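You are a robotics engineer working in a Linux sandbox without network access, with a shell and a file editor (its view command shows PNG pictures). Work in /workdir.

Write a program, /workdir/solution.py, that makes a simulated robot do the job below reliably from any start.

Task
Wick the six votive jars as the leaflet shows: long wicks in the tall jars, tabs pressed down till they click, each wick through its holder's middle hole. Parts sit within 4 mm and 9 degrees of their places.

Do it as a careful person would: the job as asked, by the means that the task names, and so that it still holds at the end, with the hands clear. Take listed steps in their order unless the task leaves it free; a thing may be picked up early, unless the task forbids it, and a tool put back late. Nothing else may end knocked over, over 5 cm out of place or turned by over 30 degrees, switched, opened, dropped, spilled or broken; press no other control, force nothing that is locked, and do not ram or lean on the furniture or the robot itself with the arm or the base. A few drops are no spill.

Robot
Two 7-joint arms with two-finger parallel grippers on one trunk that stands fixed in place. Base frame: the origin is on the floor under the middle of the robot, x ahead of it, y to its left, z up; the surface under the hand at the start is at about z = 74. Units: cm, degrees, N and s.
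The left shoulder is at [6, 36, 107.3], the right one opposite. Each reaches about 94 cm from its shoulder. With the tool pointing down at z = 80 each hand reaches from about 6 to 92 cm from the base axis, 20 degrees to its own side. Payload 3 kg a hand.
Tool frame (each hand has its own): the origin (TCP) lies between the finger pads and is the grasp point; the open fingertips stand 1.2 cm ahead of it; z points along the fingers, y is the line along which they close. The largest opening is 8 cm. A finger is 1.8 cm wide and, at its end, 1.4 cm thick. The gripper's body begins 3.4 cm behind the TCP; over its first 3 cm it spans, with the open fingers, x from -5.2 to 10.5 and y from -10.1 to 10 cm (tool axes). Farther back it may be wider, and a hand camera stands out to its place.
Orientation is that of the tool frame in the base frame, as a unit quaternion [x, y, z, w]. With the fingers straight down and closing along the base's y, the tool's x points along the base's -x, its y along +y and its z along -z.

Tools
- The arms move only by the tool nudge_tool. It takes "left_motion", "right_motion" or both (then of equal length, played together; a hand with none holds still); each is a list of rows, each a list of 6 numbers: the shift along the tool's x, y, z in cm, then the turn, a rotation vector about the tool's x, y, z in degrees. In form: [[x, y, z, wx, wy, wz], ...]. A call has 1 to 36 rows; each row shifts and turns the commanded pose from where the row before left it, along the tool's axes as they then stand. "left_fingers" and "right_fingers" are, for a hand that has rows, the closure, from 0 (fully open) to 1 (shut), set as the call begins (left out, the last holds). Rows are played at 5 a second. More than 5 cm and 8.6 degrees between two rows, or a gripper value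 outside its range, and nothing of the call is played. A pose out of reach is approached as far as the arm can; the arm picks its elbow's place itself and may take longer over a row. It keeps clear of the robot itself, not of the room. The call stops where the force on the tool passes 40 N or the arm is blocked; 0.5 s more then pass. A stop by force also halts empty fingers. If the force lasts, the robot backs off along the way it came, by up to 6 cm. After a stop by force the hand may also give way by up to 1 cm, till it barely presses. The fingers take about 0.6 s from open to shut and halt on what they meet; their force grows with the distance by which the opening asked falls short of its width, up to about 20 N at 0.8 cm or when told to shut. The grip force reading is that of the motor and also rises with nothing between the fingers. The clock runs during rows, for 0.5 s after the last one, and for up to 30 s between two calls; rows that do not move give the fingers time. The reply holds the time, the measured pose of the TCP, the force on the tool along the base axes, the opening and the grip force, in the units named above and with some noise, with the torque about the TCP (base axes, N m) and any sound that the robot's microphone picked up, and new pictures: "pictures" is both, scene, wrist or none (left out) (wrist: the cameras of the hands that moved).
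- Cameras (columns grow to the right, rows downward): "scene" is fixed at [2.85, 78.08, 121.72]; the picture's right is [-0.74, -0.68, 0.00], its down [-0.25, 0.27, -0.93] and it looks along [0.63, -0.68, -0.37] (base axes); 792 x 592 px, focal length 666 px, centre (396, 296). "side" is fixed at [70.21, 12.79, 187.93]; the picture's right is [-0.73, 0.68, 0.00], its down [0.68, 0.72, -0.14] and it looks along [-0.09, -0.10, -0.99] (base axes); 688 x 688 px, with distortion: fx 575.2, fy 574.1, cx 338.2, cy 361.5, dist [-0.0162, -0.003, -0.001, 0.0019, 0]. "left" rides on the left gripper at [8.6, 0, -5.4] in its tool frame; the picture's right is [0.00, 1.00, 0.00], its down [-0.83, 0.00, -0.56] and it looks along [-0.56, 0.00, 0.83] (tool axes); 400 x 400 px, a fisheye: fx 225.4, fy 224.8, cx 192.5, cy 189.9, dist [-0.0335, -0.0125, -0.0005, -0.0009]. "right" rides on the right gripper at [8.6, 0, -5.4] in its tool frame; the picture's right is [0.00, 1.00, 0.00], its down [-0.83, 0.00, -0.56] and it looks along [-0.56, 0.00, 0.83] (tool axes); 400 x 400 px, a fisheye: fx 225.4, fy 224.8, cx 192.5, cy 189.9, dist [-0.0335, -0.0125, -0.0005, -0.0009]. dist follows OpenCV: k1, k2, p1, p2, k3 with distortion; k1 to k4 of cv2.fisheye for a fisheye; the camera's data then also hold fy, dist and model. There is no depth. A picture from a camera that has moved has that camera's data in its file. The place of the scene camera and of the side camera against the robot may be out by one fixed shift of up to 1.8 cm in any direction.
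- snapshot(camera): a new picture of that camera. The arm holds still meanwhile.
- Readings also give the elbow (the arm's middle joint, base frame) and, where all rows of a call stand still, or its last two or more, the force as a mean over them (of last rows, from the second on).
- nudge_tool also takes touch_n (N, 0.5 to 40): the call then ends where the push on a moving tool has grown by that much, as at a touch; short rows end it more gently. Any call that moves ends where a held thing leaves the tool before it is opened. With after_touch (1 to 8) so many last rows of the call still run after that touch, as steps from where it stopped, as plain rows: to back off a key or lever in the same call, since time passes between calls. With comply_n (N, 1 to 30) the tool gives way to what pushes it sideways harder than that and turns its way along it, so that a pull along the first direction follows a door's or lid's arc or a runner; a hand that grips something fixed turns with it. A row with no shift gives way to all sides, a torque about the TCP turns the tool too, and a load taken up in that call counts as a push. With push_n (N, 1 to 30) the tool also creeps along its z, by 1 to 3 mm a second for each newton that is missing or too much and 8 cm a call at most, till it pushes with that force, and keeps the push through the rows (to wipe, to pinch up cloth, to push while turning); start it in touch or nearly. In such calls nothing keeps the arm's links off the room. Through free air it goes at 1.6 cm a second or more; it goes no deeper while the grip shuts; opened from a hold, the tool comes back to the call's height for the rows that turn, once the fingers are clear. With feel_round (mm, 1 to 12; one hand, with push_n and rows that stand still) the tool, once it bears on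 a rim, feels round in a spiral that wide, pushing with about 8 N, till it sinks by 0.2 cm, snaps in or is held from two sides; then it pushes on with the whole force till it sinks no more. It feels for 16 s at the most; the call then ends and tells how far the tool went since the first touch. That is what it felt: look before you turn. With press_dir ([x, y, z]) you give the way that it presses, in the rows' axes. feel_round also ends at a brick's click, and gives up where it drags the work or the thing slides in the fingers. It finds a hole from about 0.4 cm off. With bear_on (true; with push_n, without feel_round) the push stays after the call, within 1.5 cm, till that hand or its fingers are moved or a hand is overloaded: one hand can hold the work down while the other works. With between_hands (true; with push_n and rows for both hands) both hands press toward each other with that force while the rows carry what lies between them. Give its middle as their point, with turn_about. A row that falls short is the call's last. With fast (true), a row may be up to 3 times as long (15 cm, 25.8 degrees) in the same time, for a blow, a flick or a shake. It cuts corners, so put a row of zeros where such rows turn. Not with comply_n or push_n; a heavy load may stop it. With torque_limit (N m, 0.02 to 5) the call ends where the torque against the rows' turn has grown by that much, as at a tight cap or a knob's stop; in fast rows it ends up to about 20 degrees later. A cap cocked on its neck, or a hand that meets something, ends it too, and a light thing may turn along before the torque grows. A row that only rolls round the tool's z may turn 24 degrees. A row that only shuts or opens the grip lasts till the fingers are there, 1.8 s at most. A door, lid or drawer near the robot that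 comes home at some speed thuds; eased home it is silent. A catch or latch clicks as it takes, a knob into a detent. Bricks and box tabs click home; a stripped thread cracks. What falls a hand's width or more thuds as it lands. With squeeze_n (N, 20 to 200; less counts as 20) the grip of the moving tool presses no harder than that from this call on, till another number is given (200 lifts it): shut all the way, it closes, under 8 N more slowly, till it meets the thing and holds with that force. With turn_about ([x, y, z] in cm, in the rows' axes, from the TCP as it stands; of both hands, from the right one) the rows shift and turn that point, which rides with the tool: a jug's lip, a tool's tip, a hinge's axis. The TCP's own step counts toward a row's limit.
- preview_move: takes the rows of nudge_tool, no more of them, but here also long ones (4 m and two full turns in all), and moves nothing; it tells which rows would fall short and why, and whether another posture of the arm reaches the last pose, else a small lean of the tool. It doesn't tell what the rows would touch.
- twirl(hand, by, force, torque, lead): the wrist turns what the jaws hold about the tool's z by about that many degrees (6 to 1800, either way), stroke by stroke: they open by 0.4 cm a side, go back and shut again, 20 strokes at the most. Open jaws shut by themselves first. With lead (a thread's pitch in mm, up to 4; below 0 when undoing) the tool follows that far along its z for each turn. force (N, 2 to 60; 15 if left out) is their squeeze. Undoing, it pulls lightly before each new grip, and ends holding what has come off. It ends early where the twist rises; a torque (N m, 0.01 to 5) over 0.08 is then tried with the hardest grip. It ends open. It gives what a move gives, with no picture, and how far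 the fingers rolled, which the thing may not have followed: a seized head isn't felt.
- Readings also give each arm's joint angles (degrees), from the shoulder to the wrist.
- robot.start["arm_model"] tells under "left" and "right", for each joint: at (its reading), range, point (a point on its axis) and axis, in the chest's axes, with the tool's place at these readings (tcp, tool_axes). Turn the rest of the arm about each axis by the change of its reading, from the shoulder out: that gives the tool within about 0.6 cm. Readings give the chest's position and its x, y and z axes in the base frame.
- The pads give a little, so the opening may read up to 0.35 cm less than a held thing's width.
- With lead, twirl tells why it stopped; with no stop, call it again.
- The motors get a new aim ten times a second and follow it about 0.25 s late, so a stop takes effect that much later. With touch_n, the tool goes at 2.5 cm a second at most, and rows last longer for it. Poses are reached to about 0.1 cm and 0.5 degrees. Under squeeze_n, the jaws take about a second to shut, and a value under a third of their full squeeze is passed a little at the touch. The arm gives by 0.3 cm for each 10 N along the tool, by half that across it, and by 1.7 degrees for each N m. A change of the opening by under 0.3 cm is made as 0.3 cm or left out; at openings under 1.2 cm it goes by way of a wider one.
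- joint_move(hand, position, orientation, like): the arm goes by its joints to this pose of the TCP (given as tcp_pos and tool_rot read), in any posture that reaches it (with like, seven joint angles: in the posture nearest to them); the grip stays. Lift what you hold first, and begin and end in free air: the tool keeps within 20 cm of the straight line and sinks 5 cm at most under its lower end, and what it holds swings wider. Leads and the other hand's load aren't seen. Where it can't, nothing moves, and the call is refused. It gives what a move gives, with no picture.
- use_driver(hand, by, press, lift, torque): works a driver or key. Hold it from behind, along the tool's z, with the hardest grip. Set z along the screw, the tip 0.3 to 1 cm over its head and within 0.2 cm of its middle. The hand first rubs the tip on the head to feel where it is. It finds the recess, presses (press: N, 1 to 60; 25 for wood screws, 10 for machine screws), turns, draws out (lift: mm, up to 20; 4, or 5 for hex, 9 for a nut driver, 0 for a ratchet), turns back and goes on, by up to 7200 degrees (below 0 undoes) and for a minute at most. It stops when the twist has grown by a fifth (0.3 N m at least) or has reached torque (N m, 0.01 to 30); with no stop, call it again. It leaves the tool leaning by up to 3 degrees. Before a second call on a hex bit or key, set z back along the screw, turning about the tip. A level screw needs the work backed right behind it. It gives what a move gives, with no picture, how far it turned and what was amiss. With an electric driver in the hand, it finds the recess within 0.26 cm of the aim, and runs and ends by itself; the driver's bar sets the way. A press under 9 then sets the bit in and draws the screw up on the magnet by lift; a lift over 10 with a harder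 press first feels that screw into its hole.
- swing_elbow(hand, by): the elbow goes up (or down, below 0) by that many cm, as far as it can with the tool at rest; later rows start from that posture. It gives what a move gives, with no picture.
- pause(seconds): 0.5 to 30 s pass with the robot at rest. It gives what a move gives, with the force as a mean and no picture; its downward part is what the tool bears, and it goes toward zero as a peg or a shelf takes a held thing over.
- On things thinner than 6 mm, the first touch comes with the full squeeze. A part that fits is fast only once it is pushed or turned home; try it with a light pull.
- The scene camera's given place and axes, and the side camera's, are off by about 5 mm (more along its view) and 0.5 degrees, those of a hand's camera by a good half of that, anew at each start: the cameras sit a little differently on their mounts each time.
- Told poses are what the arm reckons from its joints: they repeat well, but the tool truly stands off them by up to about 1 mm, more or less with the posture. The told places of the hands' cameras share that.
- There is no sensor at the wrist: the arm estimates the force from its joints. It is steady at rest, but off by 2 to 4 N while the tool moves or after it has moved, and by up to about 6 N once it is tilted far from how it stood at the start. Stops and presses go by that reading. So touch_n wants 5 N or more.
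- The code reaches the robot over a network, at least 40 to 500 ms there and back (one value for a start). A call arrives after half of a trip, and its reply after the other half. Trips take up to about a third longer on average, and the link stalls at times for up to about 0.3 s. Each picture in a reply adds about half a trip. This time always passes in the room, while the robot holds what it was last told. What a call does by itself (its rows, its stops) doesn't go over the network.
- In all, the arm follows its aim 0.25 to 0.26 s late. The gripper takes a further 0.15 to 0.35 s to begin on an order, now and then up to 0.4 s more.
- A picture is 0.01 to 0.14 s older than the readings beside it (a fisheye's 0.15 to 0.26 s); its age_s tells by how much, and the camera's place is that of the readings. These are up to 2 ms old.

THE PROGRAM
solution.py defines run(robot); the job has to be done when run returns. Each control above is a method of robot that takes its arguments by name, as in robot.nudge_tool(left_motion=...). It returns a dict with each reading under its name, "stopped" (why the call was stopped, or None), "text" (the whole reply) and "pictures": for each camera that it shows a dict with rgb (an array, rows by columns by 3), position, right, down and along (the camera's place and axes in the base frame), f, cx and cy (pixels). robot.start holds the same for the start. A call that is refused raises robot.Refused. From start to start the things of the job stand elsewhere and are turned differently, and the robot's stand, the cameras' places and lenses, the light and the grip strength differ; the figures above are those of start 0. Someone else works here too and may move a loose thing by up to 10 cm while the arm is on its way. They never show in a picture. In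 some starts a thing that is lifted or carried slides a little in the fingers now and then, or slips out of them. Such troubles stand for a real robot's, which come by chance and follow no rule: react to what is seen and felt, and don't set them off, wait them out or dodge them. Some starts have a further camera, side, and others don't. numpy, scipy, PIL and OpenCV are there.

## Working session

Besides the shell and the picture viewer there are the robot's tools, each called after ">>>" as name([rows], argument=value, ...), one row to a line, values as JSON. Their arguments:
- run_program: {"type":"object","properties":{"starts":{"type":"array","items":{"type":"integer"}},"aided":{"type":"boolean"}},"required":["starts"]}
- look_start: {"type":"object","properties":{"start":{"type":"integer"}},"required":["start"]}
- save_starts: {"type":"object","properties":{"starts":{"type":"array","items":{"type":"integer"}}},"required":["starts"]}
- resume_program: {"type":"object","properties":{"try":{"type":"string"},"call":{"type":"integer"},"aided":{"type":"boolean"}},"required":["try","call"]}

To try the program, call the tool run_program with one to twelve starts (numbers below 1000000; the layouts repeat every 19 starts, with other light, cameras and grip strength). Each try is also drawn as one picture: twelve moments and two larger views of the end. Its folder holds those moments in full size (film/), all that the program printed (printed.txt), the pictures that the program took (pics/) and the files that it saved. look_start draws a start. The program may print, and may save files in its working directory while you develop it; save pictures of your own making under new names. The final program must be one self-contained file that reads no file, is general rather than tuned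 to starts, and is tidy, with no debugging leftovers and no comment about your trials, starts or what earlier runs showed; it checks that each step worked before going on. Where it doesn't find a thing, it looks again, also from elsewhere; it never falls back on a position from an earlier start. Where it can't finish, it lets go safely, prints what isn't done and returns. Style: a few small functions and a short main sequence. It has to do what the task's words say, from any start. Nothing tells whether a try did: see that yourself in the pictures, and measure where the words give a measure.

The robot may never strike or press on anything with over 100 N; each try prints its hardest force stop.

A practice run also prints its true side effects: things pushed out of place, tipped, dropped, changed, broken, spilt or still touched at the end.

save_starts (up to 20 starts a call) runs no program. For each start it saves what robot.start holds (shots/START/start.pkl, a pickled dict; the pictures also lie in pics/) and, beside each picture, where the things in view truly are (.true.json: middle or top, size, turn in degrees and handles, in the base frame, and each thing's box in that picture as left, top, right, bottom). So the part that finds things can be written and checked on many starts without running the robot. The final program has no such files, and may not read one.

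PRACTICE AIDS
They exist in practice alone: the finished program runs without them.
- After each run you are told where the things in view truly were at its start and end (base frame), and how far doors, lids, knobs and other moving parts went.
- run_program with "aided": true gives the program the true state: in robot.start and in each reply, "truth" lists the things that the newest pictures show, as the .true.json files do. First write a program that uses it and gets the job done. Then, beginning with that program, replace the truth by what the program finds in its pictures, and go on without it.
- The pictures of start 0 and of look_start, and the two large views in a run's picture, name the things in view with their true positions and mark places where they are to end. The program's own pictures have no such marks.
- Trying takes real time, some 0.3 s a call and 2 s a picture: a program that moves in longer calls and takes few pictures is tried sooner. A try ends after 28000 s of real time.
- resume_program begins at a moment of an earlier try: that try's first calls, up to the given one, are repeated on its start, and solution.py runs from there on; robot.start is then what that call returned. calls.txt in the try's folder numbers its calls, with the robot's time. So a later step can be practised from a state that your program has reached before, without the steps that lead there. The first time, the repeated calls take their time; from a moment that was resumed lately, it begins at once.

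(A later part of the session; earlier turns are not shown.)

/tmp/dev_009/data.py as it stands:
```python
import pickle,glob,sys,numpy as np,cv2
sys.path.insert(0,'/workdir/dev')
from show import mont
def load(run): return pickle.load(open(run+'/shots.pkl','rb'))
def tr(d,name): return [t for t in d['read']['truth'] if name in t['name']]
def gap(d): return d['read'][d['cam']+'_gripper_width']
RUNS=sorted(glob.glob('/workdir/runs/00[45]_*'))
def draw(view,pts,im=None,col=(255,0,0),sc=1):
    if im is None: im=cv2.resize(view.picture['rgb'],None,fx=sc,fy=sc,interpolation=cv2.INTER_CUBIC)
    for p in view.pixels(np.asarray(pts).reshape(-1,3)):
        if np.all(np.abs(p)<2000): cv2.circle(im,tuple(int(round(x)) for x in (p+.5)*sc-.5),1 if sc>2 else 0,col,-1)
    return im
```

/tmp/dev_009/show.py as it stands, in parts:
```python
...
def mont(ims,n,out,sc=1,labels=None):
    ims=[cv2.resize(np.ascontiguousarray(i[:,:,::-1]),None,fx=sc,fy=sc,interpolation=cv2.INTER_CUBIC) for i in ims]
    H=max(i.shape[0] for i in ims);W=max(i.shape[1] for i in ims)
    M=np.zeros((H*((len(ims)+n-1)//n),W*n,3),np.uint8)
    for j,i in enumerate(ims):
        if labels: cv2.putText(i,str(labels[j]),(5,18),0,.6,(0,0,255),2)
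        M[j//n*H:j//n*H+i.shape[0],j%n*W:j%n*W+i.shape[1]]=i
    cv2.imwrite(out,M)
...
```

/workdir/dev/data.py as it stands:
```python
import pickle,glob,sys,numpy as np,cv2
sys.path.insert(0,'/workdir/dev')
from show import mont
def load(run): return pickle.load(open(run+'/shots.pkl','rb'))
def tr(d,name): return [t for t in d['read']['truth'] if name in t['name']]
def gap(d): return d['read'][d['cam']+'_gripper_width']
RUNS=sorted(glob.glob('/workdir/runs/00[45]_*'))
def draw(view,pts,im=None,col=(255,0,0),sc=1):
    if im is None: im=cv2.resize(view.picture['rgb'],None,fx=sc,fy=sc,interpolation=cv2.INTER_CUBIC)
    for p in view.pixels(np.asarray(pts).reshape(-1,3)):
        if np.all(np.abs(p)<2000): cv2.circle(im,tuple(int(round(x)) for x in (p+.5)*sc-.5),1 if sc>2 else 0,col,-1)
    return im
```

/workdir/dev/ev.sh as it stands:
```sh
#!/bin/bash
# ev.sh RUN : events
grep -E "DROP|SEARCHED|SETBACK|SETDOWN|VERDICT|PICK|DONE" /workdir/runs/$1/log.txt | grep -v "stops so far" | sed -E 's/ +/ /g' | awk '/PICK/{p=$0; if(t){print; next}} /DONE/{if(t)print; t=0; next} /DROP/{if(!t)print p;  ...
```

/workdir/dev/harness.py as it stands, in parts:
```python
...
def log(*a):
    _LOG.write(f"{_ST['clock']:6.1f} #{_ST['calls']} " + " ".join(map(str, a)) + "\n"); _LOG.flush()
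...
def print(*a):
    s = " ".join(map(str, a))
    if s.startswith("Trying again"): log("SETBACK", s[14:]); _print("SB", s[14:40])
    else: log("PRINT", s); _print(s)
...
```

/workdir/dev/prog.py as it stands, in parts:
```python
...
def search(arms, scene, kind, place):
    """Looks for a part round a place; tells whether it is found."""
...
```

View /workdir/runs/013_start50/film.png

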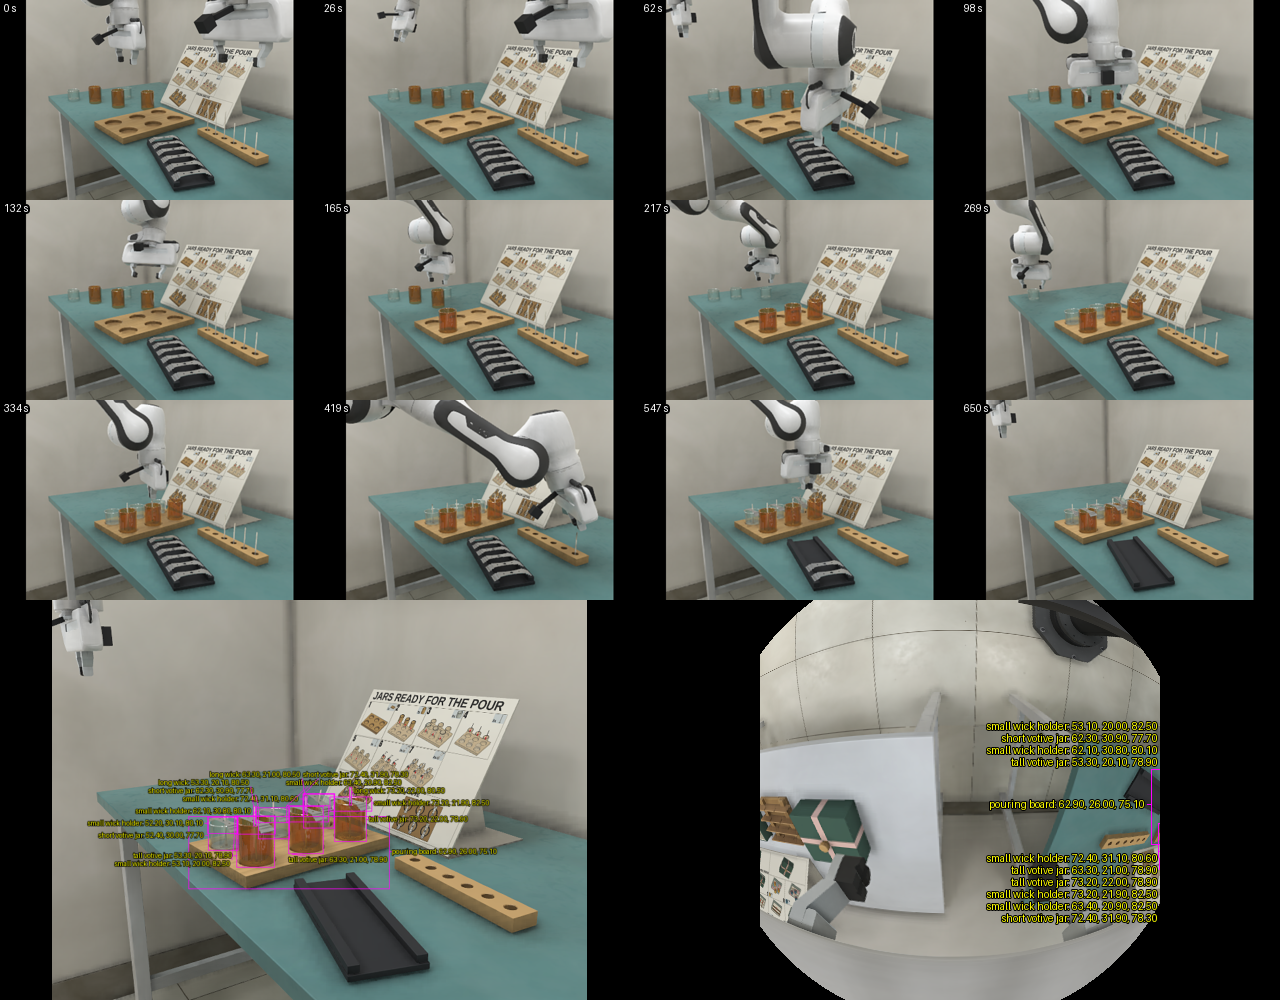

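```bash
cd /workdir && cat dev/show.py; cat > dev/sh.py <<'E'
"""sh.py RUN i j k [zoom x0 y0 size]"""
import sys; sys.path.insert(0,'/workdir/dev')
from data import *
S=load('runs/'+sys.argv[1]); ids=eval(sys.argv[2]); x,y,n=eval(sys.argv[3]) if sys.argv[3:] else (0,0,400); out=int(sys.argv[4]) if sys.argv[4:] else 500
ims=[cv2.resize(S[i]['rgb'][y:y+n,x:x+n],(out,out),interpolation=cv2.INTER_CUBIC) for i in ids]
c=min(len(ims),3 if len(ims)!=4 else 2); ims+= [ims[0]*0]*(-len(ims)%c)
cv2.imwrite('/tmp/v.png',np.vstack([np.hstack(ims[i:i+c]) for i in range(0,len(ims),c)])[...,::-1])
E
python dev/sh.py 013_start50 "[52,53,57,76,77,74]" "(80,100,230)" 460; sed -n '255,263p' runs/013_start50/calls.txt | cut -c1-300
```

```text
import pickle,sys,cv2,numpy as np
def mont(ims,n,out,sc=1,labels=None):
    ims=[cv2.resize(np.ascontiguousarray(i[:,:,::-1]),None,fx=sc,fy=sc,interpolation=cv2.INTER_CUBIC) for i in ims]
    H=max(i.shape[0] for i in ims);W=max(i.shape[1] for i in ims)
    M=np.zeros((H*((len(ims)+n-1)//n),W*n,3),np.uint8)
    for j,i in enumerate(ims):
        if labels: cv2.putText(i,str(labels[j]),(5,18),0,.6,(0,0,255),2)
        M[j//n*H:j//n*H+i.shape[0],j%n*W:j%n*W+i.shape[1]]=i
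    cv2.imwrite(out,M)
if __name__=='__main__':
    S=pickle.load(open(sys.argv[1]+'/shots.pkl','rb'))
    idx=eval(sys.argv[2])
    mont([S[i]['rgb'] for i in idx],int(sys.argv[3]),sys.argv[5] if len(sys.argv)>5 else 'pics/a.png',float(sys.argv[4]),[f"{i} {S[i]['tag']}" for i in idx])
255 459.3 s nudge_tool
256 460.1 s nudge_tool
257 463.0 s nudge_tool
258 464.6 s nudge_tool
259 465.9 s nudge_tool
260 466.8 s nudge_tool
261 467.8 s nudge_tool
262 468.6 s preview_move
263 472.5 s nudge_tool
```

View /tmp/v.png

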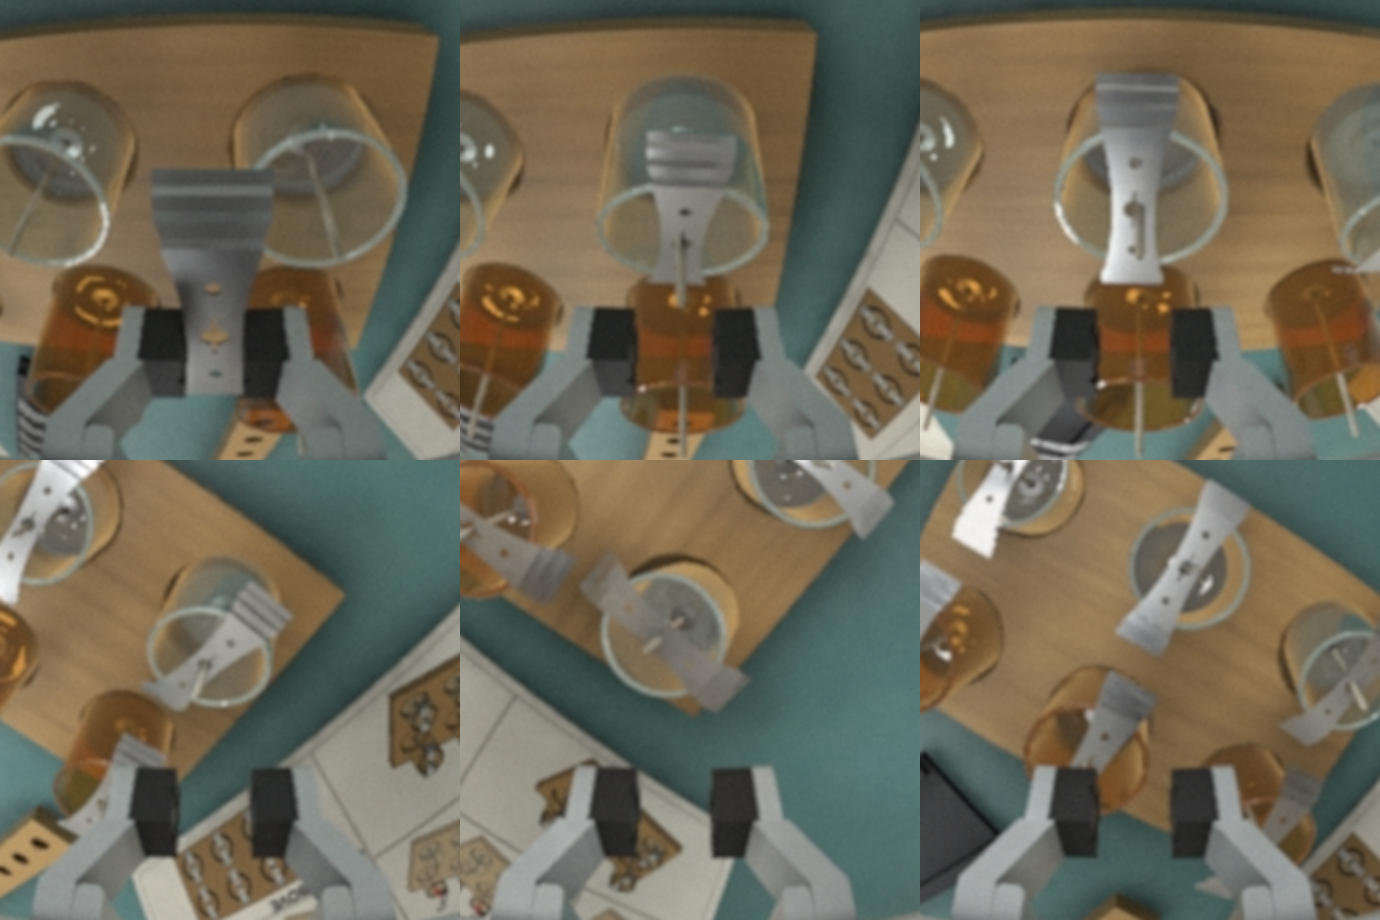

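```bash
cd /workdir && cat > /tmp/g.py <<'E'
import sys; sys.path.insert(0,'dev')
from data import *
for r in sorted(glob.glob('runs/013_*')):
    S=load(r); o=[]
    for i,d in enumerate(S):
        if 'thread_holder/release' in d['tag']:
            J=min((t for t in d['read']['truth'] if 'jar' in t['name']),key=lambda t:np.hypot(*(np.array(t['centre'][:2])-d['aim'][:2])))
            o.append(f"{S[i-1]['gap']:.2f}>{d['gap']:.2f}/{np.hypot(*(np.array(J['centre'][:2])-d['aim'][:2])):.2f}")
    print(r[9:],*o)
E
python /tmp/g.py; dev/ev.sh 013_start51 200 | head -30; dev/ev.sh 013_start46 200 | head -24
```

```text
start42 1.36>1.76/0.21 1.36>1.76/0.20 1.36>1.76/0.27 1.36>1.76/0.20 1.36>1.76/0.22 1.36>1.76/0.05
start43 1.36>1.84/0.06 1.36>1.76/0.18 1.36>1.84/0.12 1.36>1.80/0.15 1.36>1.84/0.09 1.36>1.88/0.02
start44 1.34>1.85/0.19 1.34>1.74/0.27 1.34>1.83/0.22 1.34>1.74/0.23 1.34>1.87/0.23 1.34>1.85/0.08
start45 1.33>1.84/0.18 1.34>1.84/0.09 1.34>1.65/0.16 1.34>1.84/0.09 1.34>1.84/0.08 1.34>1.84/0.01
start46 1.36>1.76/0.13 1.36>1.76/0.30 1.36>1.76/0.15 1.36>1.76/0.25
start47 1.33>1.74/0.13 1.33>1.74/0.09 1.33>1.74/0.14 1.33>1.74/0.08 1.33>1.74/0.05 1.33>1.74/0.06
start48 1.37>1.87/0.15 1.37>1.69/0.06 1.37>1.87/0.07 1.36>1.76/0.12 1.37>1.74/0.14 1.36>1.76/0.11
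start49 1.34>1.76/0.19 1.34>1.76/0.15 1.34>1.76/0.25 1.34>1.76/0.11 1.36>1.67/0.16 1.34>1.76/0.09
start50 1.38>1.87/0.36 1.36>1.76/0.13 1.36>1.76/0.18 1.36>1.76/0.10 1.38>1.87/0.19 1.36>1.76/0.07
start51 1.35>1.76/0.18 1.36>1.86/0.07 1.36>1.87/0.02 1.35>1.76/0.11 1.29>1.69/0.19
start52 1.36>1.64/0.10 1.36>1.71/0.20 1.36>1.86/0.03 1.36>1.86/0.05 1.36>1.86/0.19 1.36>1.86/0.04
start53 1.34>1.73/0.08 1.34>1.73/0.10 1.31>1.82/0.17 1.34>1.76/0.17 1.31>1.82/0.17 1.34>1.76/0.08
 233.9 #122 SETBACK a short jar has moved.
 233.9 #123 PICK left <short jar [52.69 52.21 76.7 ] y0 l0 s0.74 | err [-0.11 -0.19 0. ]> (0, 0, -0.8) [52.69 52.21 78.6 15. 0. ] gap 8.0 skew 0 cost 0.0
 255.1 #140 DONE seat_jar
 446.4 #236 SETDOWN <short wick [74. 4. 77.55] y0 l0 s0.00> 30
 473.2 #250 PICK left <short wick [73.67 3.83 77.55] y0 l0 s0.63> (0, 0, -0.7) [ 73.67 3.83 80.9 -30. 0. ] gap 2.41 skew 0 cost 0.4
 501.6 #264 DONE press_wick
 527.6 #274 SETDOWN <short wick [74. 4. 77.55] y0 l0 s0.00> 30
 552.7 #288 PICK left <short wick [73.81 3.92 77.55] y0 l0 s0.65> (0, 0, -0.7) [ 73.81 3.92 80.9 -30. 0. ] gap 2.41 skew 0 cost 0.4
 579.9 #301 DONE press_wick
617.4 #326 slip
 709.1 #346 SEARCHED nothing
 709.1 #347 PICK left <holder [60.09 -5.35 76.45] y-168 l0 s0.00 | err [-0.11 0.05 -0.05] dy0> (0, 0, -0.1) [60.09 -5.35 77.7 12.39 0. ] gap 2.6 skew 0 cost 0.7
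 745.2 #366 DONE thread_holder
 959.3 #460 SEARCHED nothing
 971.7 #464 SEARCHED nothing
1002.7 #471 SEARCHED nothing
1041.1 #475 SEARCHED nothing
1070.6 #481 SEARCHED nothing
1112.5 #484 SEARCHED nothing
1151.9 #493 SEARCHED nothing
1191.0 #497 SEARCHED nothing
1239.2 #506 SEARCHED nothing
1272.3 #510 SEARCHED nothing
1315.3 #518 SEARCHED nothing
1356.8 #522 SEARCHED nothing
1476.9 #544 SEARCHED nothing
1488.3 #548 SEARCHED nothing
1518.8 #555 SEARCHED nothing
1557.2 #559 SEARCHED nothing
1585.5 #565 SEARCHED nothing
235.3 #123 slip
 282.6 #136 SEARCHED <short jar [50.81 58.06 76.7 ] y0 l0 s0.69 | err [-0.09 0.06 0. ]>
 282.6 #137 PICK left <short jar [50.81 58.06 76.7 ] y0 l0 s0.69 | err [-0.09 0.06 0. ]> (0, 0, -0.8) [50.81 58.06 78.6 30. 0. ] gap 8.0 skew 0 cost 0.0
 310.9 #153 DONE seat_jar
604.1 #329 slip
 666.5 #342 SEARCHED <holder [48.69 16.68 76.66] y-5 l0 s0.70 | err [-0.11 0.08 0.26] dy-0 tilt4>
 666.5 #343 PICK left <holder [ 42.33 -19.54 76.45] y166 l0 s0.00 | err [ 0.03 -0.04 -0.05] dy-1> (0, 0, -0.1) [ 42.33 -19.54 77.7 -13.62 0. ] gap 2.6 skew 0 cost 0.5
 699.1 #361 SETBACK a holder isn't where it was let go.
 788.5 #381 SEARCHED nothing
 788.5 #382 PICK left <holder [48.69 16.68 76.66] y-5 l0 s0.70 | err [-0.11 0.08 0.26] dy-0 tilt4> (-2, 0, -0.1) [46.52 16.87 78.05 -5.11 10. ] gap 3.0 skew 0 cost 2.4
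 805.6 #389 SETBACK the fingers didn't get hold of a holder.
 869.2 #402 SEARCHED <holder [48.7 16.69 76.66] y-5 l0 s0.69 | err [-0.1 0.09 0.26] dy0 tilt4>
 869.2 #403 PICK left <holder [48.7 16.69 76.66] y-5 l0 s0.69 | err [-0.1 0.09 0.26] dy0 tilt4> (-2, 0, -0.1) [46.53 16.88 78.05 -4.99 10. ] gap 3.0 skew 0 cost 5.4
 887.2 #410 SETBACK the fingers didn't get hold of a holder.
 950.8 #423 SEARCHED <holder [48.68 16.67 76.66] y-5 l0 s0.70 | err [-0.12 0.07 0.26] dy-0 tilt4>
 965.3 #427 PICK left <holder [48.68 16.67 76.66] y-5 l0 s0.70 | err [-0.12 0.07 0.26] dy-0 tilt4> (-3.8, 0, -0.6) [44.72 17.02 77.55 -5.03 10. ] gap 3.55 skew 0 cost 3.6
 982.1 #434 SETBACK the fingers didn't get hold of a holder.
1045.9 #447 SEARCHED <holder [48.68 16.67 76.66] y-5 l0 s0.70 | err [-0.12 0.07 0.26] dy-0 tilt4>
1045.9 #448 PICK left <holder [48.68 16.67 76.66] y-5 l0 s0.70 | err [-0.12 0.07 0.26] dy-0 tilt4> (-2, 0, -0.1) [46.5 16.86 78.05 -5.05 10. ] gap 3.0 skew 0 cost 8.2
1064.7 #455 SETBACK the fingers didn't get hold of a holder.
1128.2 #468 SEARCHED <holder [48.7 16.67 76.66] y-5 l0 s0.70 | err [-0.1 0.07 0.26] dy0 tilt4>
1142.6 #472 PICK left <holder [48.7 16.67 76.66] y-5 l0 s0.70 | err [-0.1 0.07 0.26] dy0 tilt4> (-3.8, 0, -0.6) [44.73 17. 77.55 -4.84 10. ] gap 3.55 skew 0 cost 6.7
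1159.0 #479 SETBACK the fingers didn't get hold of a holder.
1222.6 #492 SEARCHED <holder [48.68 16.68 76.66] y-5 l0 s0.70 | err [-0.12 0.08 0.26] dy0 tilt4>
```

```bash
cd /workdir && grep -v "stops so far" runs/013_start51/log.txt | sed -E 's/ +/ /g' | awk '/#30[2-9] |#3[1-6][0-9] |^ <holder/' | sed -n '7,52p' | cut -c1-235
```

```text
 579.9 #302 PICK left <holder [59.17 -1.15 76.45] y-168 l0 s0.00 | err [-0.13 0.05 -0.05] dy0> (0, 0, -0.1) [59.17 -1.15 77.7 12.39 0. ] gap 2.6 skew 0 cost 0.6
 586.7 #305 shot 57 left [59.17 -1.15 82.7 12.39 0. ] assemble/fit_all/advance/pick
 586.7 #305 confirm <holder [59.17 -1.15 76.45] y-168 l0 s0.00 | err [-0.13 0.05 -0.05] dy0> -> <holder [59.17 -1.29 76.45] y-168 l0 s0.77 | err [-0.13 -0.09 -0.05] dy0>
 590.0 #308 lower left -0.0 [-1.4 0.1 -0.2] 
 591.8 #309 got 1.35 <holder [59.18 -1.32 76.45] y-168 l0 s0.77 | err [-0.12 -0.02 -0.05] dy-1>
 599.5 #312 shot 58 left [ 81.52 27.84 86.34 -83.35 0.2 ] assemble/fit_all/advance/thread_holder/looks_from
 601.9 #314 shot 59 left [ 74.56 27.08 86.33 -83.35 0.2 ] assemble/fit_all/advance/thread_holder/looks_from
 601.9 #314 load <holder [74.46 27.22 84.94] y97 l1 s0.77 | err [ 0.06 -0.58 0.34] dy-0 tilt9> -> <holder [74.46 27.22 84.94] y97 l1 s0.77 | err [ 0.06 -0.58 0.34] dy-0 tilt9>
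 601.9 #314 confirm <short wick [78.04 27.48 79.25] y0 l0 s0.00> -> <short wick [77.93 27.38 79.25] y0 l0 s0.44>
 606.2 #318 lower left 2.85 [ 0. -0.9 0.1] <holder [78.06 27.35 82.9 ] y96 l0 s0.77 | err [ 0.06 -0.55 0.3 ] dy0 tilt7>
 609.1 #321 shot 60 left [ 81.42 27.74 86.32 -83.35 0.2 ] assemble/fit_all/advance/thread_holder/looks_from
 612.9 #323 shot 61 left [ 74.46 26.98 86.32 -83.35 0.2 ] assemble/fit_all/advance/thread_holder/looks_from
 612.9 #323 load <holder [74.33 27.06 85.03] y96 l0 s0.77 | err [ 0.03 -0.54 0.33] dy-1 tilt8> -> <holder [74.33 27.06 85.03] y96 l0 s0.77 | err [ 0.03 -0.54 0.33] dy-1 tilt8>
 612.9 #323 confirm <short wick [77.93 27.38 79.25] y0 l0 s0.44> -> <short wick [77.93 27.42 79.25] y0 l0 s0.46>
 617.4 #326 SETBACK a part slipped out of the fingers.
 617.4 #326 SEARCH holder [78.03 27.16 80.63] [([77.9, 27.7, 80.1], -83.0, 0)]
 624.5 #329 shot 62 left [72.83 27.8 94.6 -6.99 -6. ] assemble/fit_all/advance/recover/search/look_at/looks_from
 629.6 #331 shot 63 left [ 75.24 33.73 94.04 -66.99 0. ] assemble/fit_all/advance/recover/search/look_at/looks_from
 637.5 #333 shot 64 left [73.73 21.46 93.96 53.01 0. ] assemble/fit_all/advance/recover/search/look_at/looks_from
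 637.5 #333 likeliest 
 <holder [76.31 24.77 79.42] y154 l61 s0.49 | err [ 2.81 3.87 -12.78] dy-80 tilt0> 
 <holder [77.28 25.36 76.66] y111 l0 s0.42 | err [ 3.78 4.46 -15.54] dy57> 
 <holder [75.57 26.71 79.52] y-141 l60 s0.42 | err [ 2.07 5.81 -12.68] dy-15 tilt0>
 670.5 #335 shot 65 left [ 76.21 24.12 91.74 80.93 -10. ] assemble/fit_all/advance/recover/search/examine/look_at/looks_from
 676.9 #337 shot 66 left [ 75.65 24.88 90.93 -9.07 -10. ] assemble/fit_all/advance/recover/search/examine/look_at/looks_from
 683.1 #339 shot 67 left [ 76.42 25.43 90.86 -99.07 -10. ] assemble/fit_all/advance/recover/search/examine/look_at/looks_from
 683.1 #339 likeliest 
 <holder [76.71 23.99 79.77] y-31 l114 s0.51 | err [ 0.41 -2.21 -9.43] dy66 tilt10>
 696.5 #342 shot 68 left [ 77.18 24.7 88.21 81.51 -10. ] assemble/fit_all/advance/recover/search/examine/look_at/looks_from
 702.8 #344 shot 69 left [ 76.62 25.46 88.1 -8.49 -10. ] assemble/fit_all/advance/recover/search/examine/look_at/looks_from
 709.1 #346 shot 70 left [ 77.38 26.02 88.09 -98.49 -10. ] assemble/fit_all/advance/recover/search/examine/look_at/looks_from
 709.1 #346 likeliest
 709.1 #346 SEARCHED nothing
 709.1 #347 PICK left <holder [60.09 -5.35 76.45] y-168 l0 s0.00 | err [-0.11 0.05 -0.05] dy0> (0, 0, -0.1) [60.09 -5.35 77.7 12.39 0. ] gap 2.6 skew 0 cost 0.7
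 719.4 #349 shot 71 left [60.09 -5.35 83.09 12.39 0. ] assemble/fit_all/advance/pick
 719.4 #349 confirm <holder [60.09 -5.35 76.45] y-168 l0 s0.00 | err [-0.11 0.05 -0.05] dy0> -> <holder [60.09 -5.49 76.45] y-167 l0 s0.76 | err [-0.11 -0.09 -0.05] dy1>
 722.8 #352 lower left 0.06 [-1.7 0.1 1. ] 
 724.5 #353 got 1.35 <holder [60.1 -5.52 76.45] y-167 l0 s0.76 | err [-0.1 -0.02 -0.05] dy-0>
 731.1 #356 shot 72 left [ 81.41 27.79 86.42 -83.9 0.1 ] assemble/fit_all/advance/thread_holder/looks_from
 734.9 #358 shot 73 left [ 74.45 27.04 86.38 -83.9 0.1 ] assemble/fit_all/advance/thread_holder/looks_from
 734.9 #358 load <holder [74.44 27.05 85.1 ] y96 l0 s0.76 | err [-0.06 0.05 0. ] dy0> -> <holder [74.44 27.05 85.1 ] y96 l0 s0.76 | err [-0.06 0.05 0. ] dy0>
 734.9 #358 confirm <short wick [77.93 27.42 79.25] y0 l0 s0.46> -> None
 740.5 #362 lower left 0.43 [ 1.2 1. -0.9] <holder [78.07 27.43 80.48] y96 l0 s0.76 | err [-0.03 0.13 -0.02] dy0 tilt1>
 745.2 #366 shot 74 left [ 78.07 27.42 86.78 -83.84 0. ] assemble/fit_all/advance/thread_holder/release
 745.2 #366 confirm <holder [77.93 27.42 80.05] y96 l0 s0.00 | err [-0.07 -0.18 -0.05] dy-7> -> <holder [77.87 27. 80.05] y96 l0 s0.72 | err [-0.03 -0.4 -0.35] dy0 tilt2>
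 745.2 #366 DONE thread_holder
```

```bash
cd /workdir && grep -v "stops so far" runs/013_start46/log.txt | sed -E 's/ +/ /g' | awk '/#329 /{p=1} /#403 /{p=0} p' | grep -v " shot " | cut -c1-235
```

```text
 604.1 #329 !! [] stopped in row 16 (left hand): the held thing left the tool; the commanded pose is now the
 604.1 #329 SETBACK a part slipped out of the fingers.
 604.1 #329 SEARCH holder [49.58 19.35 84.7 ] [([48.8, 16.6, 76.4], -5.0, 4)]
 621.0 #336 likeliest 
 <holder [48.69 16.67 76.46] y-5 l0 s0.62 | err [-0.11 0.07 0.06] dy0 tilt4> 
 <holder [63.24 20.64 83.44] y133 l39 s0.53 | err [ 2.54 -0.86 0.94] dy-46 tilt0> 
 <holder [65.39 21.28 82.82] y-95 l151 s0.46 | err [ 4.69 -0.22 0.32] dy86 tilt0>
 666.5 #342 likeliest 
 <holder [48.69 16.68 76.66] y-5 l0 s0.70 | err [-0.11 0.08 0.26] dy-0 tilt4>
 666.5 #342 SEARCHED <holder [48.69 16.68 76.66] y-5 l0 s0.70 | err [-0.11 0.08 0.26] dy-0 tilt4>
 666.5 #343 PICK left <holder [ 42.33 -19.54 76.45] y166 l0 s0.00 | err [ 0.03 -0.04 -0.05] dy-1> (0, 0, -0.1) [ 42.33 -19.54 77.7 -13.62 0. ] gap 2.6 skew 0 cost 0.5
 676.2 #345 confirm <holder [ 42.33 -19.54 76.45] y166 l0 s0.00 | err [ 0.03 -0.04 -0.05] dy-1> -> <holder [ 42.3 -19.33 76.45] y167 l0 s0.80 | err [-0. 0.17 -0.05] dy-0>
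 679.5 #348 lower left 0.01 [1.4 1.1 0.1] 
 681.3 #349 got 1.36 <holder [ 42.3 -19.31 76.45] y167 l0 s0.80 | err [-0.1 0.09 -0.05] dy1>
 689.9 #354 load <holder [50.49 18.18 85.03] y177 l1 s0.80 | err [-0.11 -0.02 0.03] dy0> -> <holder [50.49 18.18 85.03] y177 l1 s0.80 | err [-0.11 -0.02 0.03] dy0>
 689.9 #354 confirm <short wick [50.6 21.66 79.25] y0 l0 s0.00> -> <short wick [50.41 21.81 79.25] y0 l0 s0.56>
 694.5 #357 lower left 0.07 [1.1 0.1 1.6] <holder [50.39 21.77 80.12] y178 l0 s0.80 | err [-0.11 0.07 0.02] dy-0>
 699.1 #361 confirm <holder [50.41 21.81 80.05] y178 l0 s0.00 | err [-0.09 0.01 -0.05] dy-0> -> None
 699.1 #361 SETBACK a holder isn't where it was let go.
 699.1 #361 SEARCH holder [50.41 21.81 80.05] [([50.5, 21.8, 80.1], -2.0, 0)]
 716.5 #368 likeliest 
 <holder [50.4 21.86 79.99] y-2 l0 s0.45 | err [-0.1 0.06 -0.11] dy0> 
 <holder [65.51 23.41 82.88] y-93 l152 s0.45 | err [4.81 1.91 0.38] dy88 tilt0> 
 <holder [61.76 12.55 84.12] y-68 l162 s0.38 | err [ 1.06 -8.95 1.62] dy-67 tilt0>
 762.5 #374 likeliest 
 <holder [50.43 21.89 80.1 ] y-2 l1 s0.50 | err [-0.07 0.09 0. ] dy0>
 788.5 #381 likeliest 
 <holder [64.68 23.09 82.19] y-90 l163 s0.10 | err [ 3.98 1.59 -0.31] dy-89 tilt0>
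 788.5 #381 SEARCHED nothing
 788.5 #382 PICK left <holder [48.69 16.68 76.66] y-5 l0 s0.70 | err [-0.11 0.08 0.26] dy-0 tilt4> (-2, 0, -0.1) [46.52 16.87 78.05 -5.11 10. ] gap 3.0 skew 0 cost 2.4
 798.6 #384 confirm <holder [48.69 16.68 76.66] y-5 l0 s0.70 | err [-0.11 0.08 0.26] dy-0 tilt4> -> <holder [48.36 16.73 76.66] y-5 l0 s0.62 | err [-0.44 0.13 0.26] dy-0 tilt4>
 802.1 #387 lower left -0.02 [2. 0.9 0.3] 
 805.6 #389 SETBACK the fingers didn't get hold of a holder.
 805.6 #389 SEARCH holder [48.36 16.73 76.66] [([48.8, 16.6, 76.4], -5.0, 4), ([50.5, 21.9, 80.1], -3.0, 0)]
 823.3 #396 likeliest 
 <holder [48.69 16.65 76.66] y-5 l0 s0.63 | err [-0.11 0.05 0.26] dy-0 tilt4> 
 <holder [64.62 20.33 83.51] y-72 l147 s0.50 | err [ 3.92 -1.17 1.01] dy-71 tilt0> 
 <holder [50.48 21.95 79.97] y-3 l2 s0.46 | err [-0.02 0.05 -0.13] dy-0 tilt0>
 869.2 #402 likeliest 
 <holder [48.7 16.69 76.66] y-5 l0 s0.69 | err [-0.1 0.09 0.26] dy0 tilt4>
 869.2 #402 SEARCHED <holder [48.7 16.69 76.66] y-5 l0 s0.69 | err [-0.1 0.09 0.26] dy0 tilt4>
```

```bash
cd /workdir && grep -E "shot" runs/013_start46/log.txt | awk '$1>695 && $1<765' | cut -c1-120; cat > /tmp/m.py <<'E'
import sys; sys.path.insert(0,'dev')
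from data import *
A=load('runs/013_start46'); B=load('runs/013_start51')
i=[k for k,d in enumerate(A) if d['call']==361][0]
ims=[A[i],A[i+4],A[i+5],A[i-8],B[59],B[73],B[62],B[63],B[64]]
mont([d['rgb'][90:330,75:315] for d in ims],3,'/tmp/v.png',1.9)
E
python /tmp/m.py
```

```text
 699.1 #361    shot 79 left [50.36 21.77 86.38 -2.41  0.23] assemble/fit_all/advance/thread_holder/release
 703.6 #364    shot 80 left [ 52.98  20.99  95.15 -17.72 -30.  ] assemble/fit_all/advance/recover/search/look_at/looks_f
 708.6 #366    shot 81 left [ 48.89  28.78  94.1  -77.72   0.  ] assemble/fit_all/advance/recover/search/look_at/looks_f
 716.5 #368    shot 82 left [45.13 17.01 93.97 42.28  0.  ] assemble/fit_all/advance/recover/search/look_at/looks_from
 749.9 #370    shot 83 left [ 50.2   21.23  92.06  72.34 -10.  ] assemble/fit_all/advance/recover/search/examine/look_at
 756.2 #372    shot 84 left [ 49.77  22.07  91.48 -17.66 -10.  ] assemble/fit_all/advance/recover/search/examine/look_at
 762.5 #374    shot 85 left [  50.6    22.5    91.43 -107.66  -10.  ] assemble/fit_all/advance/recover/search/examine/lo
```

View /tmp/v.png

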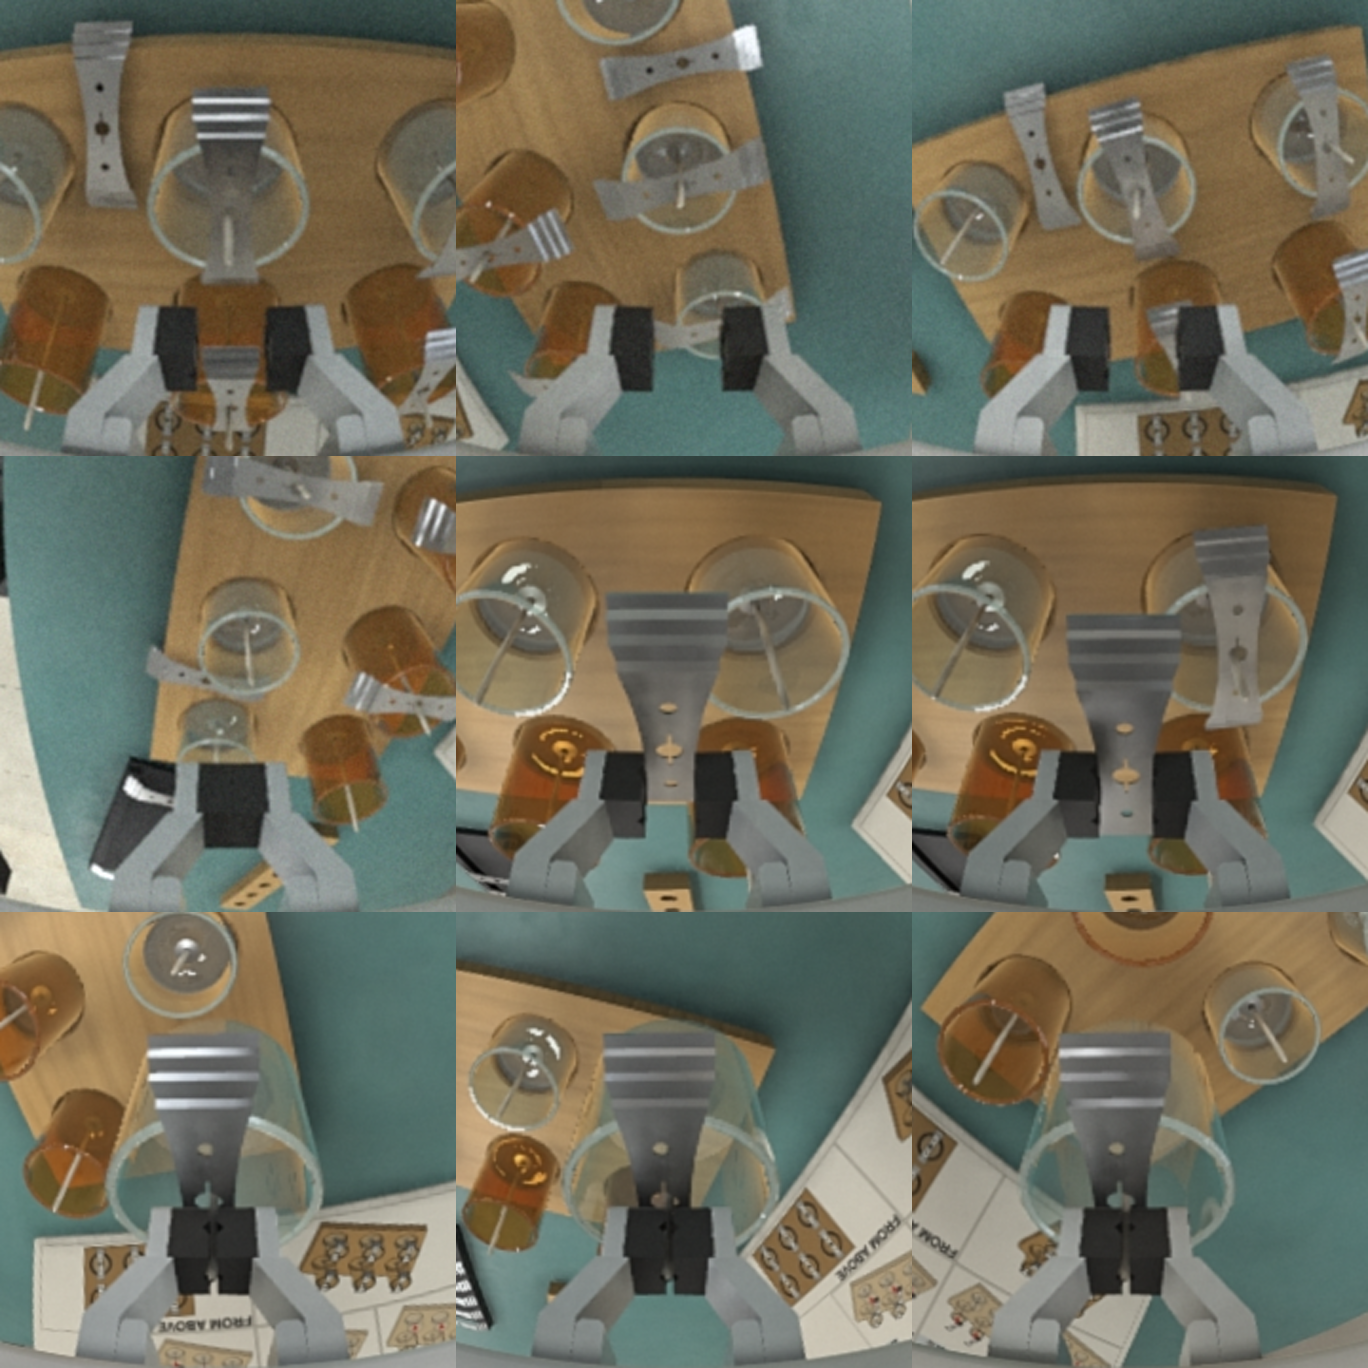

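```bash
cd /workdir && cat > /tmp/l.py <<'E'
import re,glob,numpy as np
for r in sorted(glob.glob('runs/0*/log.txt')):
    if int(r[5:8])<8: continue
    for l in open(r):
        m=re.search(r'#(\d+)\s+load <(\w+ ?\w*) \[.*?err \[(.*?)\](.*?)> -> <.*?err \[(.*?)\](.*?)>',l)
        if m:
            a,b=(np.array(m[i].split(),float) for i in (3,5)); t=re.search(r'tilt(\d+)',m[4]); t=int(t[1]) if t else 0
            if np.linalg.norm(a)>0.24 or np.linalg.norm(a-b)>0.01 or 2<t<45: print(r[5:-8],m[1],m[2],a,m[4],'->',b if np.linalg.norm(a-b)>0.01 else 'same')
E
python /tmp/l.py | cut -c1-140 | head -70
```

```text
008_start0 52 tall jar [-0.07  0.01  0.02]  -> [0.   0.07 0.02]
008_start0 68 tall jar [-0.02  0.09 -0.06]  -> [ 0.04  0.13 -0.06]
008_start0 84 tall jar [-0.01  0.06 -0.02]  -> [-0.04  0.2  -0.02]
008_start0 100 short jar [-0.02  0.07 -0.02]  -> [ 0.04  0.1  -0.02]
008_start0 117 short jar [-0.03  0.02 -0.05]  -> [ 0.07  0.02 -0.05]
008_start0 133 short jar [0.01 0.04 0.04]  -> [0.06 0.02 0.04]
008_start0 152 long wick [ 0.26 -0.02  0.02]  -> [ 0.21 -0.07  0.02]
008_start0 168 long wick [ 0.22 -0.03 -0.03]  -> [ 0.23 -0.08 -0.03]
008_start0 185 long wick [ 0.18 -0.02 -0.01]  -> [ 0.14 -0.11 -0.01]
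008_start0 309 holder [ 0.07 -0.04 -0.01]  dy-1 tilt1 -> [ 0.06 -0.   -0.01]
008_start0 315 holder [ 0.12 -0.02  0.02]  dy-1 tilt1 -> [ 0.07 -0.05  0.02]
008_start0 332 holder [ 0.14 -0.09 -0.  ]  dy-0 -> [ 0.12 -0.06 -0.  ]
008_start0 349 holder [ 0.06 -0.17 -0.04]  dy0 -> [ 0.03 -0.08 -0.04]
009_start2 334 holder [-0.24 -0.03  0.01]  dy0 tilt1 -> same
009_start3 178 long wick [0.3  0.21 0.  ]  -> [ 0.2   0.11 -0.2 ]
009_start4 230 long wick [0.3  0.23 0.18]  -> [ 0.22  0.13 -0.08]
009_start8 171 short jar [ 0.14 -0.08 -0.01]  tilt6 -> [-0.08 -0.02  0.03]
009_start8 828 long wick [0.13 0.05 0.01]  tilt3 -> [-0.24  0.04 -0.23]
009_start8 879 long wick [ 0.29  0.23 -0.04]  tilt5 -> [-0.26 -0.11 -0.48]
009_start8 980 long wick [ 0.01 -0.04 -0.02]  tilt3 -> same
009_start8 1081 long wick [ 0.15  0.02 -0.13]  tilt2 -> [-0.06  0.01 -0.28]
009_start8 1131 long wick [ 0.09  0.05 -0.11]  tilt3 -> [-0.16 -0.01 -0.28]
009_start8 1333 long wick [ 0.54  0.21 -0.1 ]  tilt9 -> [-0.41 -0.03 -0.76]
009_start8 1384 long wick [ 0.65  0.16 -0.17]  tilt10 -> [-0.36 -0.12 -0.89]
009_start8 1435 long wick [ 0.43  0.1  -0.13]  tilt6 -> [-0.22 -0.03 -0.58]
009_start8 1486 long wick [ 0.09  0.06 -0.06]  tilt2 -> [-0.09  0.04 -0.18]
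009_start8 1536 long wick [ 0.12  0.07 -0.1 ]  tilt3 -> [-0.22  0.06 -0.33]
009_start8 1586 long wick [ 0.38  0.1  -0.11]  tilt6 -> [-0.21 -0.   -0.51]
009_start8 1636 long wick [ 0.2   0.14 -0.1 ]  tilt5 -> [-0.26  0.04 -0.41]
009_start8 1685 long wick [ 0.43  0.18 -0.13]  tilt8 -> [-0.4   0.01 -0.7 ]
009_start8 1786 long wick [ 0.18  0.05 -0.11]  tilt3 -> [-0.08  0.02 -0.29]
009_start8 1885 long wick [ 0.1   0.02 -0.13]  tilt3 -> [-0.16  0.06 -0.29]
009_start8 1934 long wick [ 0.18  0.11 -0.06]  tilt5 -> [-0.24  0.02 -0.35]
009_start8 1985 long wick [ 0.22  0.08 -0.04]  tilt4 -> [-0.11  0.09 -0.26]
009_start8 2086 long wick [ 0.2   0.08 -0.11]  tilt3 -> [-0.11  0.1  -0.31]
009_start8 2136 long wick [ 0.29  0.07 -0.14]  tilt6 -> [-0.18  0.   -0.46]
009_start8 2185 long wick [ 0.74  0.17 -0.14]  tilt12 -> [-0.48 -0.07 -0.98]
009_start8 2235 long wick [ 0.31  0.11 -0.06]  tilt6 -> [-0.15  0.01 -0.38]
009_start8 2435 long wick [ 0.44  0.11 -0.14]  tilt8 -> [-0.29 -0.05 -0.64]
009_start8 2486 long wick [ 0.34  0.05 -0.09]  tilt6 -> [-0.19 -0.02 -0.45]
009_start8 2537 long wick [ 0.23  0.07 -0.12]  tilt6 -> [-0.28 -0.02 -0.46]
009_start9 163 long wick [-0.02 -0.01  0.05]  -> [-0.11 -0.2   0.06]
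009_start9 180 long wick [ 0.12 -0.03 -0.01]  -> [-0.04 -0.17 -0.09]
010_start10 188 long wick [0.27 0.14 0.05]  -> same
010_start13 91 tall jar [-0.26 -0.07 -0.04]  -> same
010_start13 176 long wick [ 0.23  0.14 -0.02]  -> [ 0.14  0.04 -0.21]
010_start13 194 long wick [ 0.07 -0.13 -0.03]  -> [-0.06 -0.18 -0.18]
010_start15 188 long wick [ 0.32 -0.07  0.01]  -> [ 0.22  0.07 -0.18]
010_start15 379 holder [ 0.02 -0.04 -0.09]  dy-0 -> [-0.13 -0.01 -1.  ]
010_start18 207 long wick [-0.16 -0.   -0.05]  -> [ 0.07 -0.09  0.11]
010_start18 386 holder [ 0.03 -0.01  0.03]  dy1 -> [-0.04 -0.48  1.4 ]
010_start18 394 holder [-0.1  -0.41  1.35]  dy1 tilt4 -> [-0.24 -0.23  1.38]
010_start18 404 holder [-0.28 -0.17  1.42]  dy1 -> [-0.27 -0.12  1.05]
010_start3 175 long wick [ 0.27  0.28 -0.01]  -> [ 0.12  0.16 -0.27]
010_start3 194 long wick [ 0.32 -0.13  0.04]  -> [ 0.23 -0.03 -0.12]
010_start4 197 long wick [0.16 0.1  0.2 ]  tilt1 -> [-0.01  0.03  0.09]
010_start4 212 long wick [ 0.35  0.4  -0.06]  tilt1 -> [ 0.27  0.29 -0.35]
011_start16 232 long wick [ 0.07 -0.1   0.05]  tilt88 -> [-0.22  0.01  0.33]
011_start16 292 long wick [ 0.01 -0.24  0.08]  tilt1 -> [-0.06 -1.04 -0.55]
011_start16 354 long wick [-0.11 -0.13  0.12]  tilt3 -> [-0.2  -0.08  0.77]
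011_start19 96 tall jar [ 0.23 -0.06  0.12]  tilt88 -> [-0.36  0.08  0.01]
011_start19 114 tall jar [ 0.03 -0.06 -0.24]  tilt1 -> same
011_start19 554 long wick [ 0.02 -0.1  -0.09]  -> [ 0.25 -0.16 -0.19]
011_start19 666 long wick [ 0.08 -0.05  0.01]  tilt1 -> [ 0.21  0.09 -0.15]
011_start20 186 long wick [-0.1  -0.02  0.33]  -> same
011_start20 365 holder [-0.03 -0.07  0.25]  dy-0 tilt1 -> same
011_start21 182 long wick [-0.27 -0.26  0.52]  tilt1 -> [-0.35 -0.01  0.6 ]
011_start22 179 long wick [ 0.16  0.2  -0.05]  -> same
011_start22 198 long wick [ 0.24 -0.07  0.03]  -> [ 0.07 -0.22 -0.15]
011_start23 209 long wick [0.22 0.22 0.01]  -> [ 0.1   0.19 -0.22]
```

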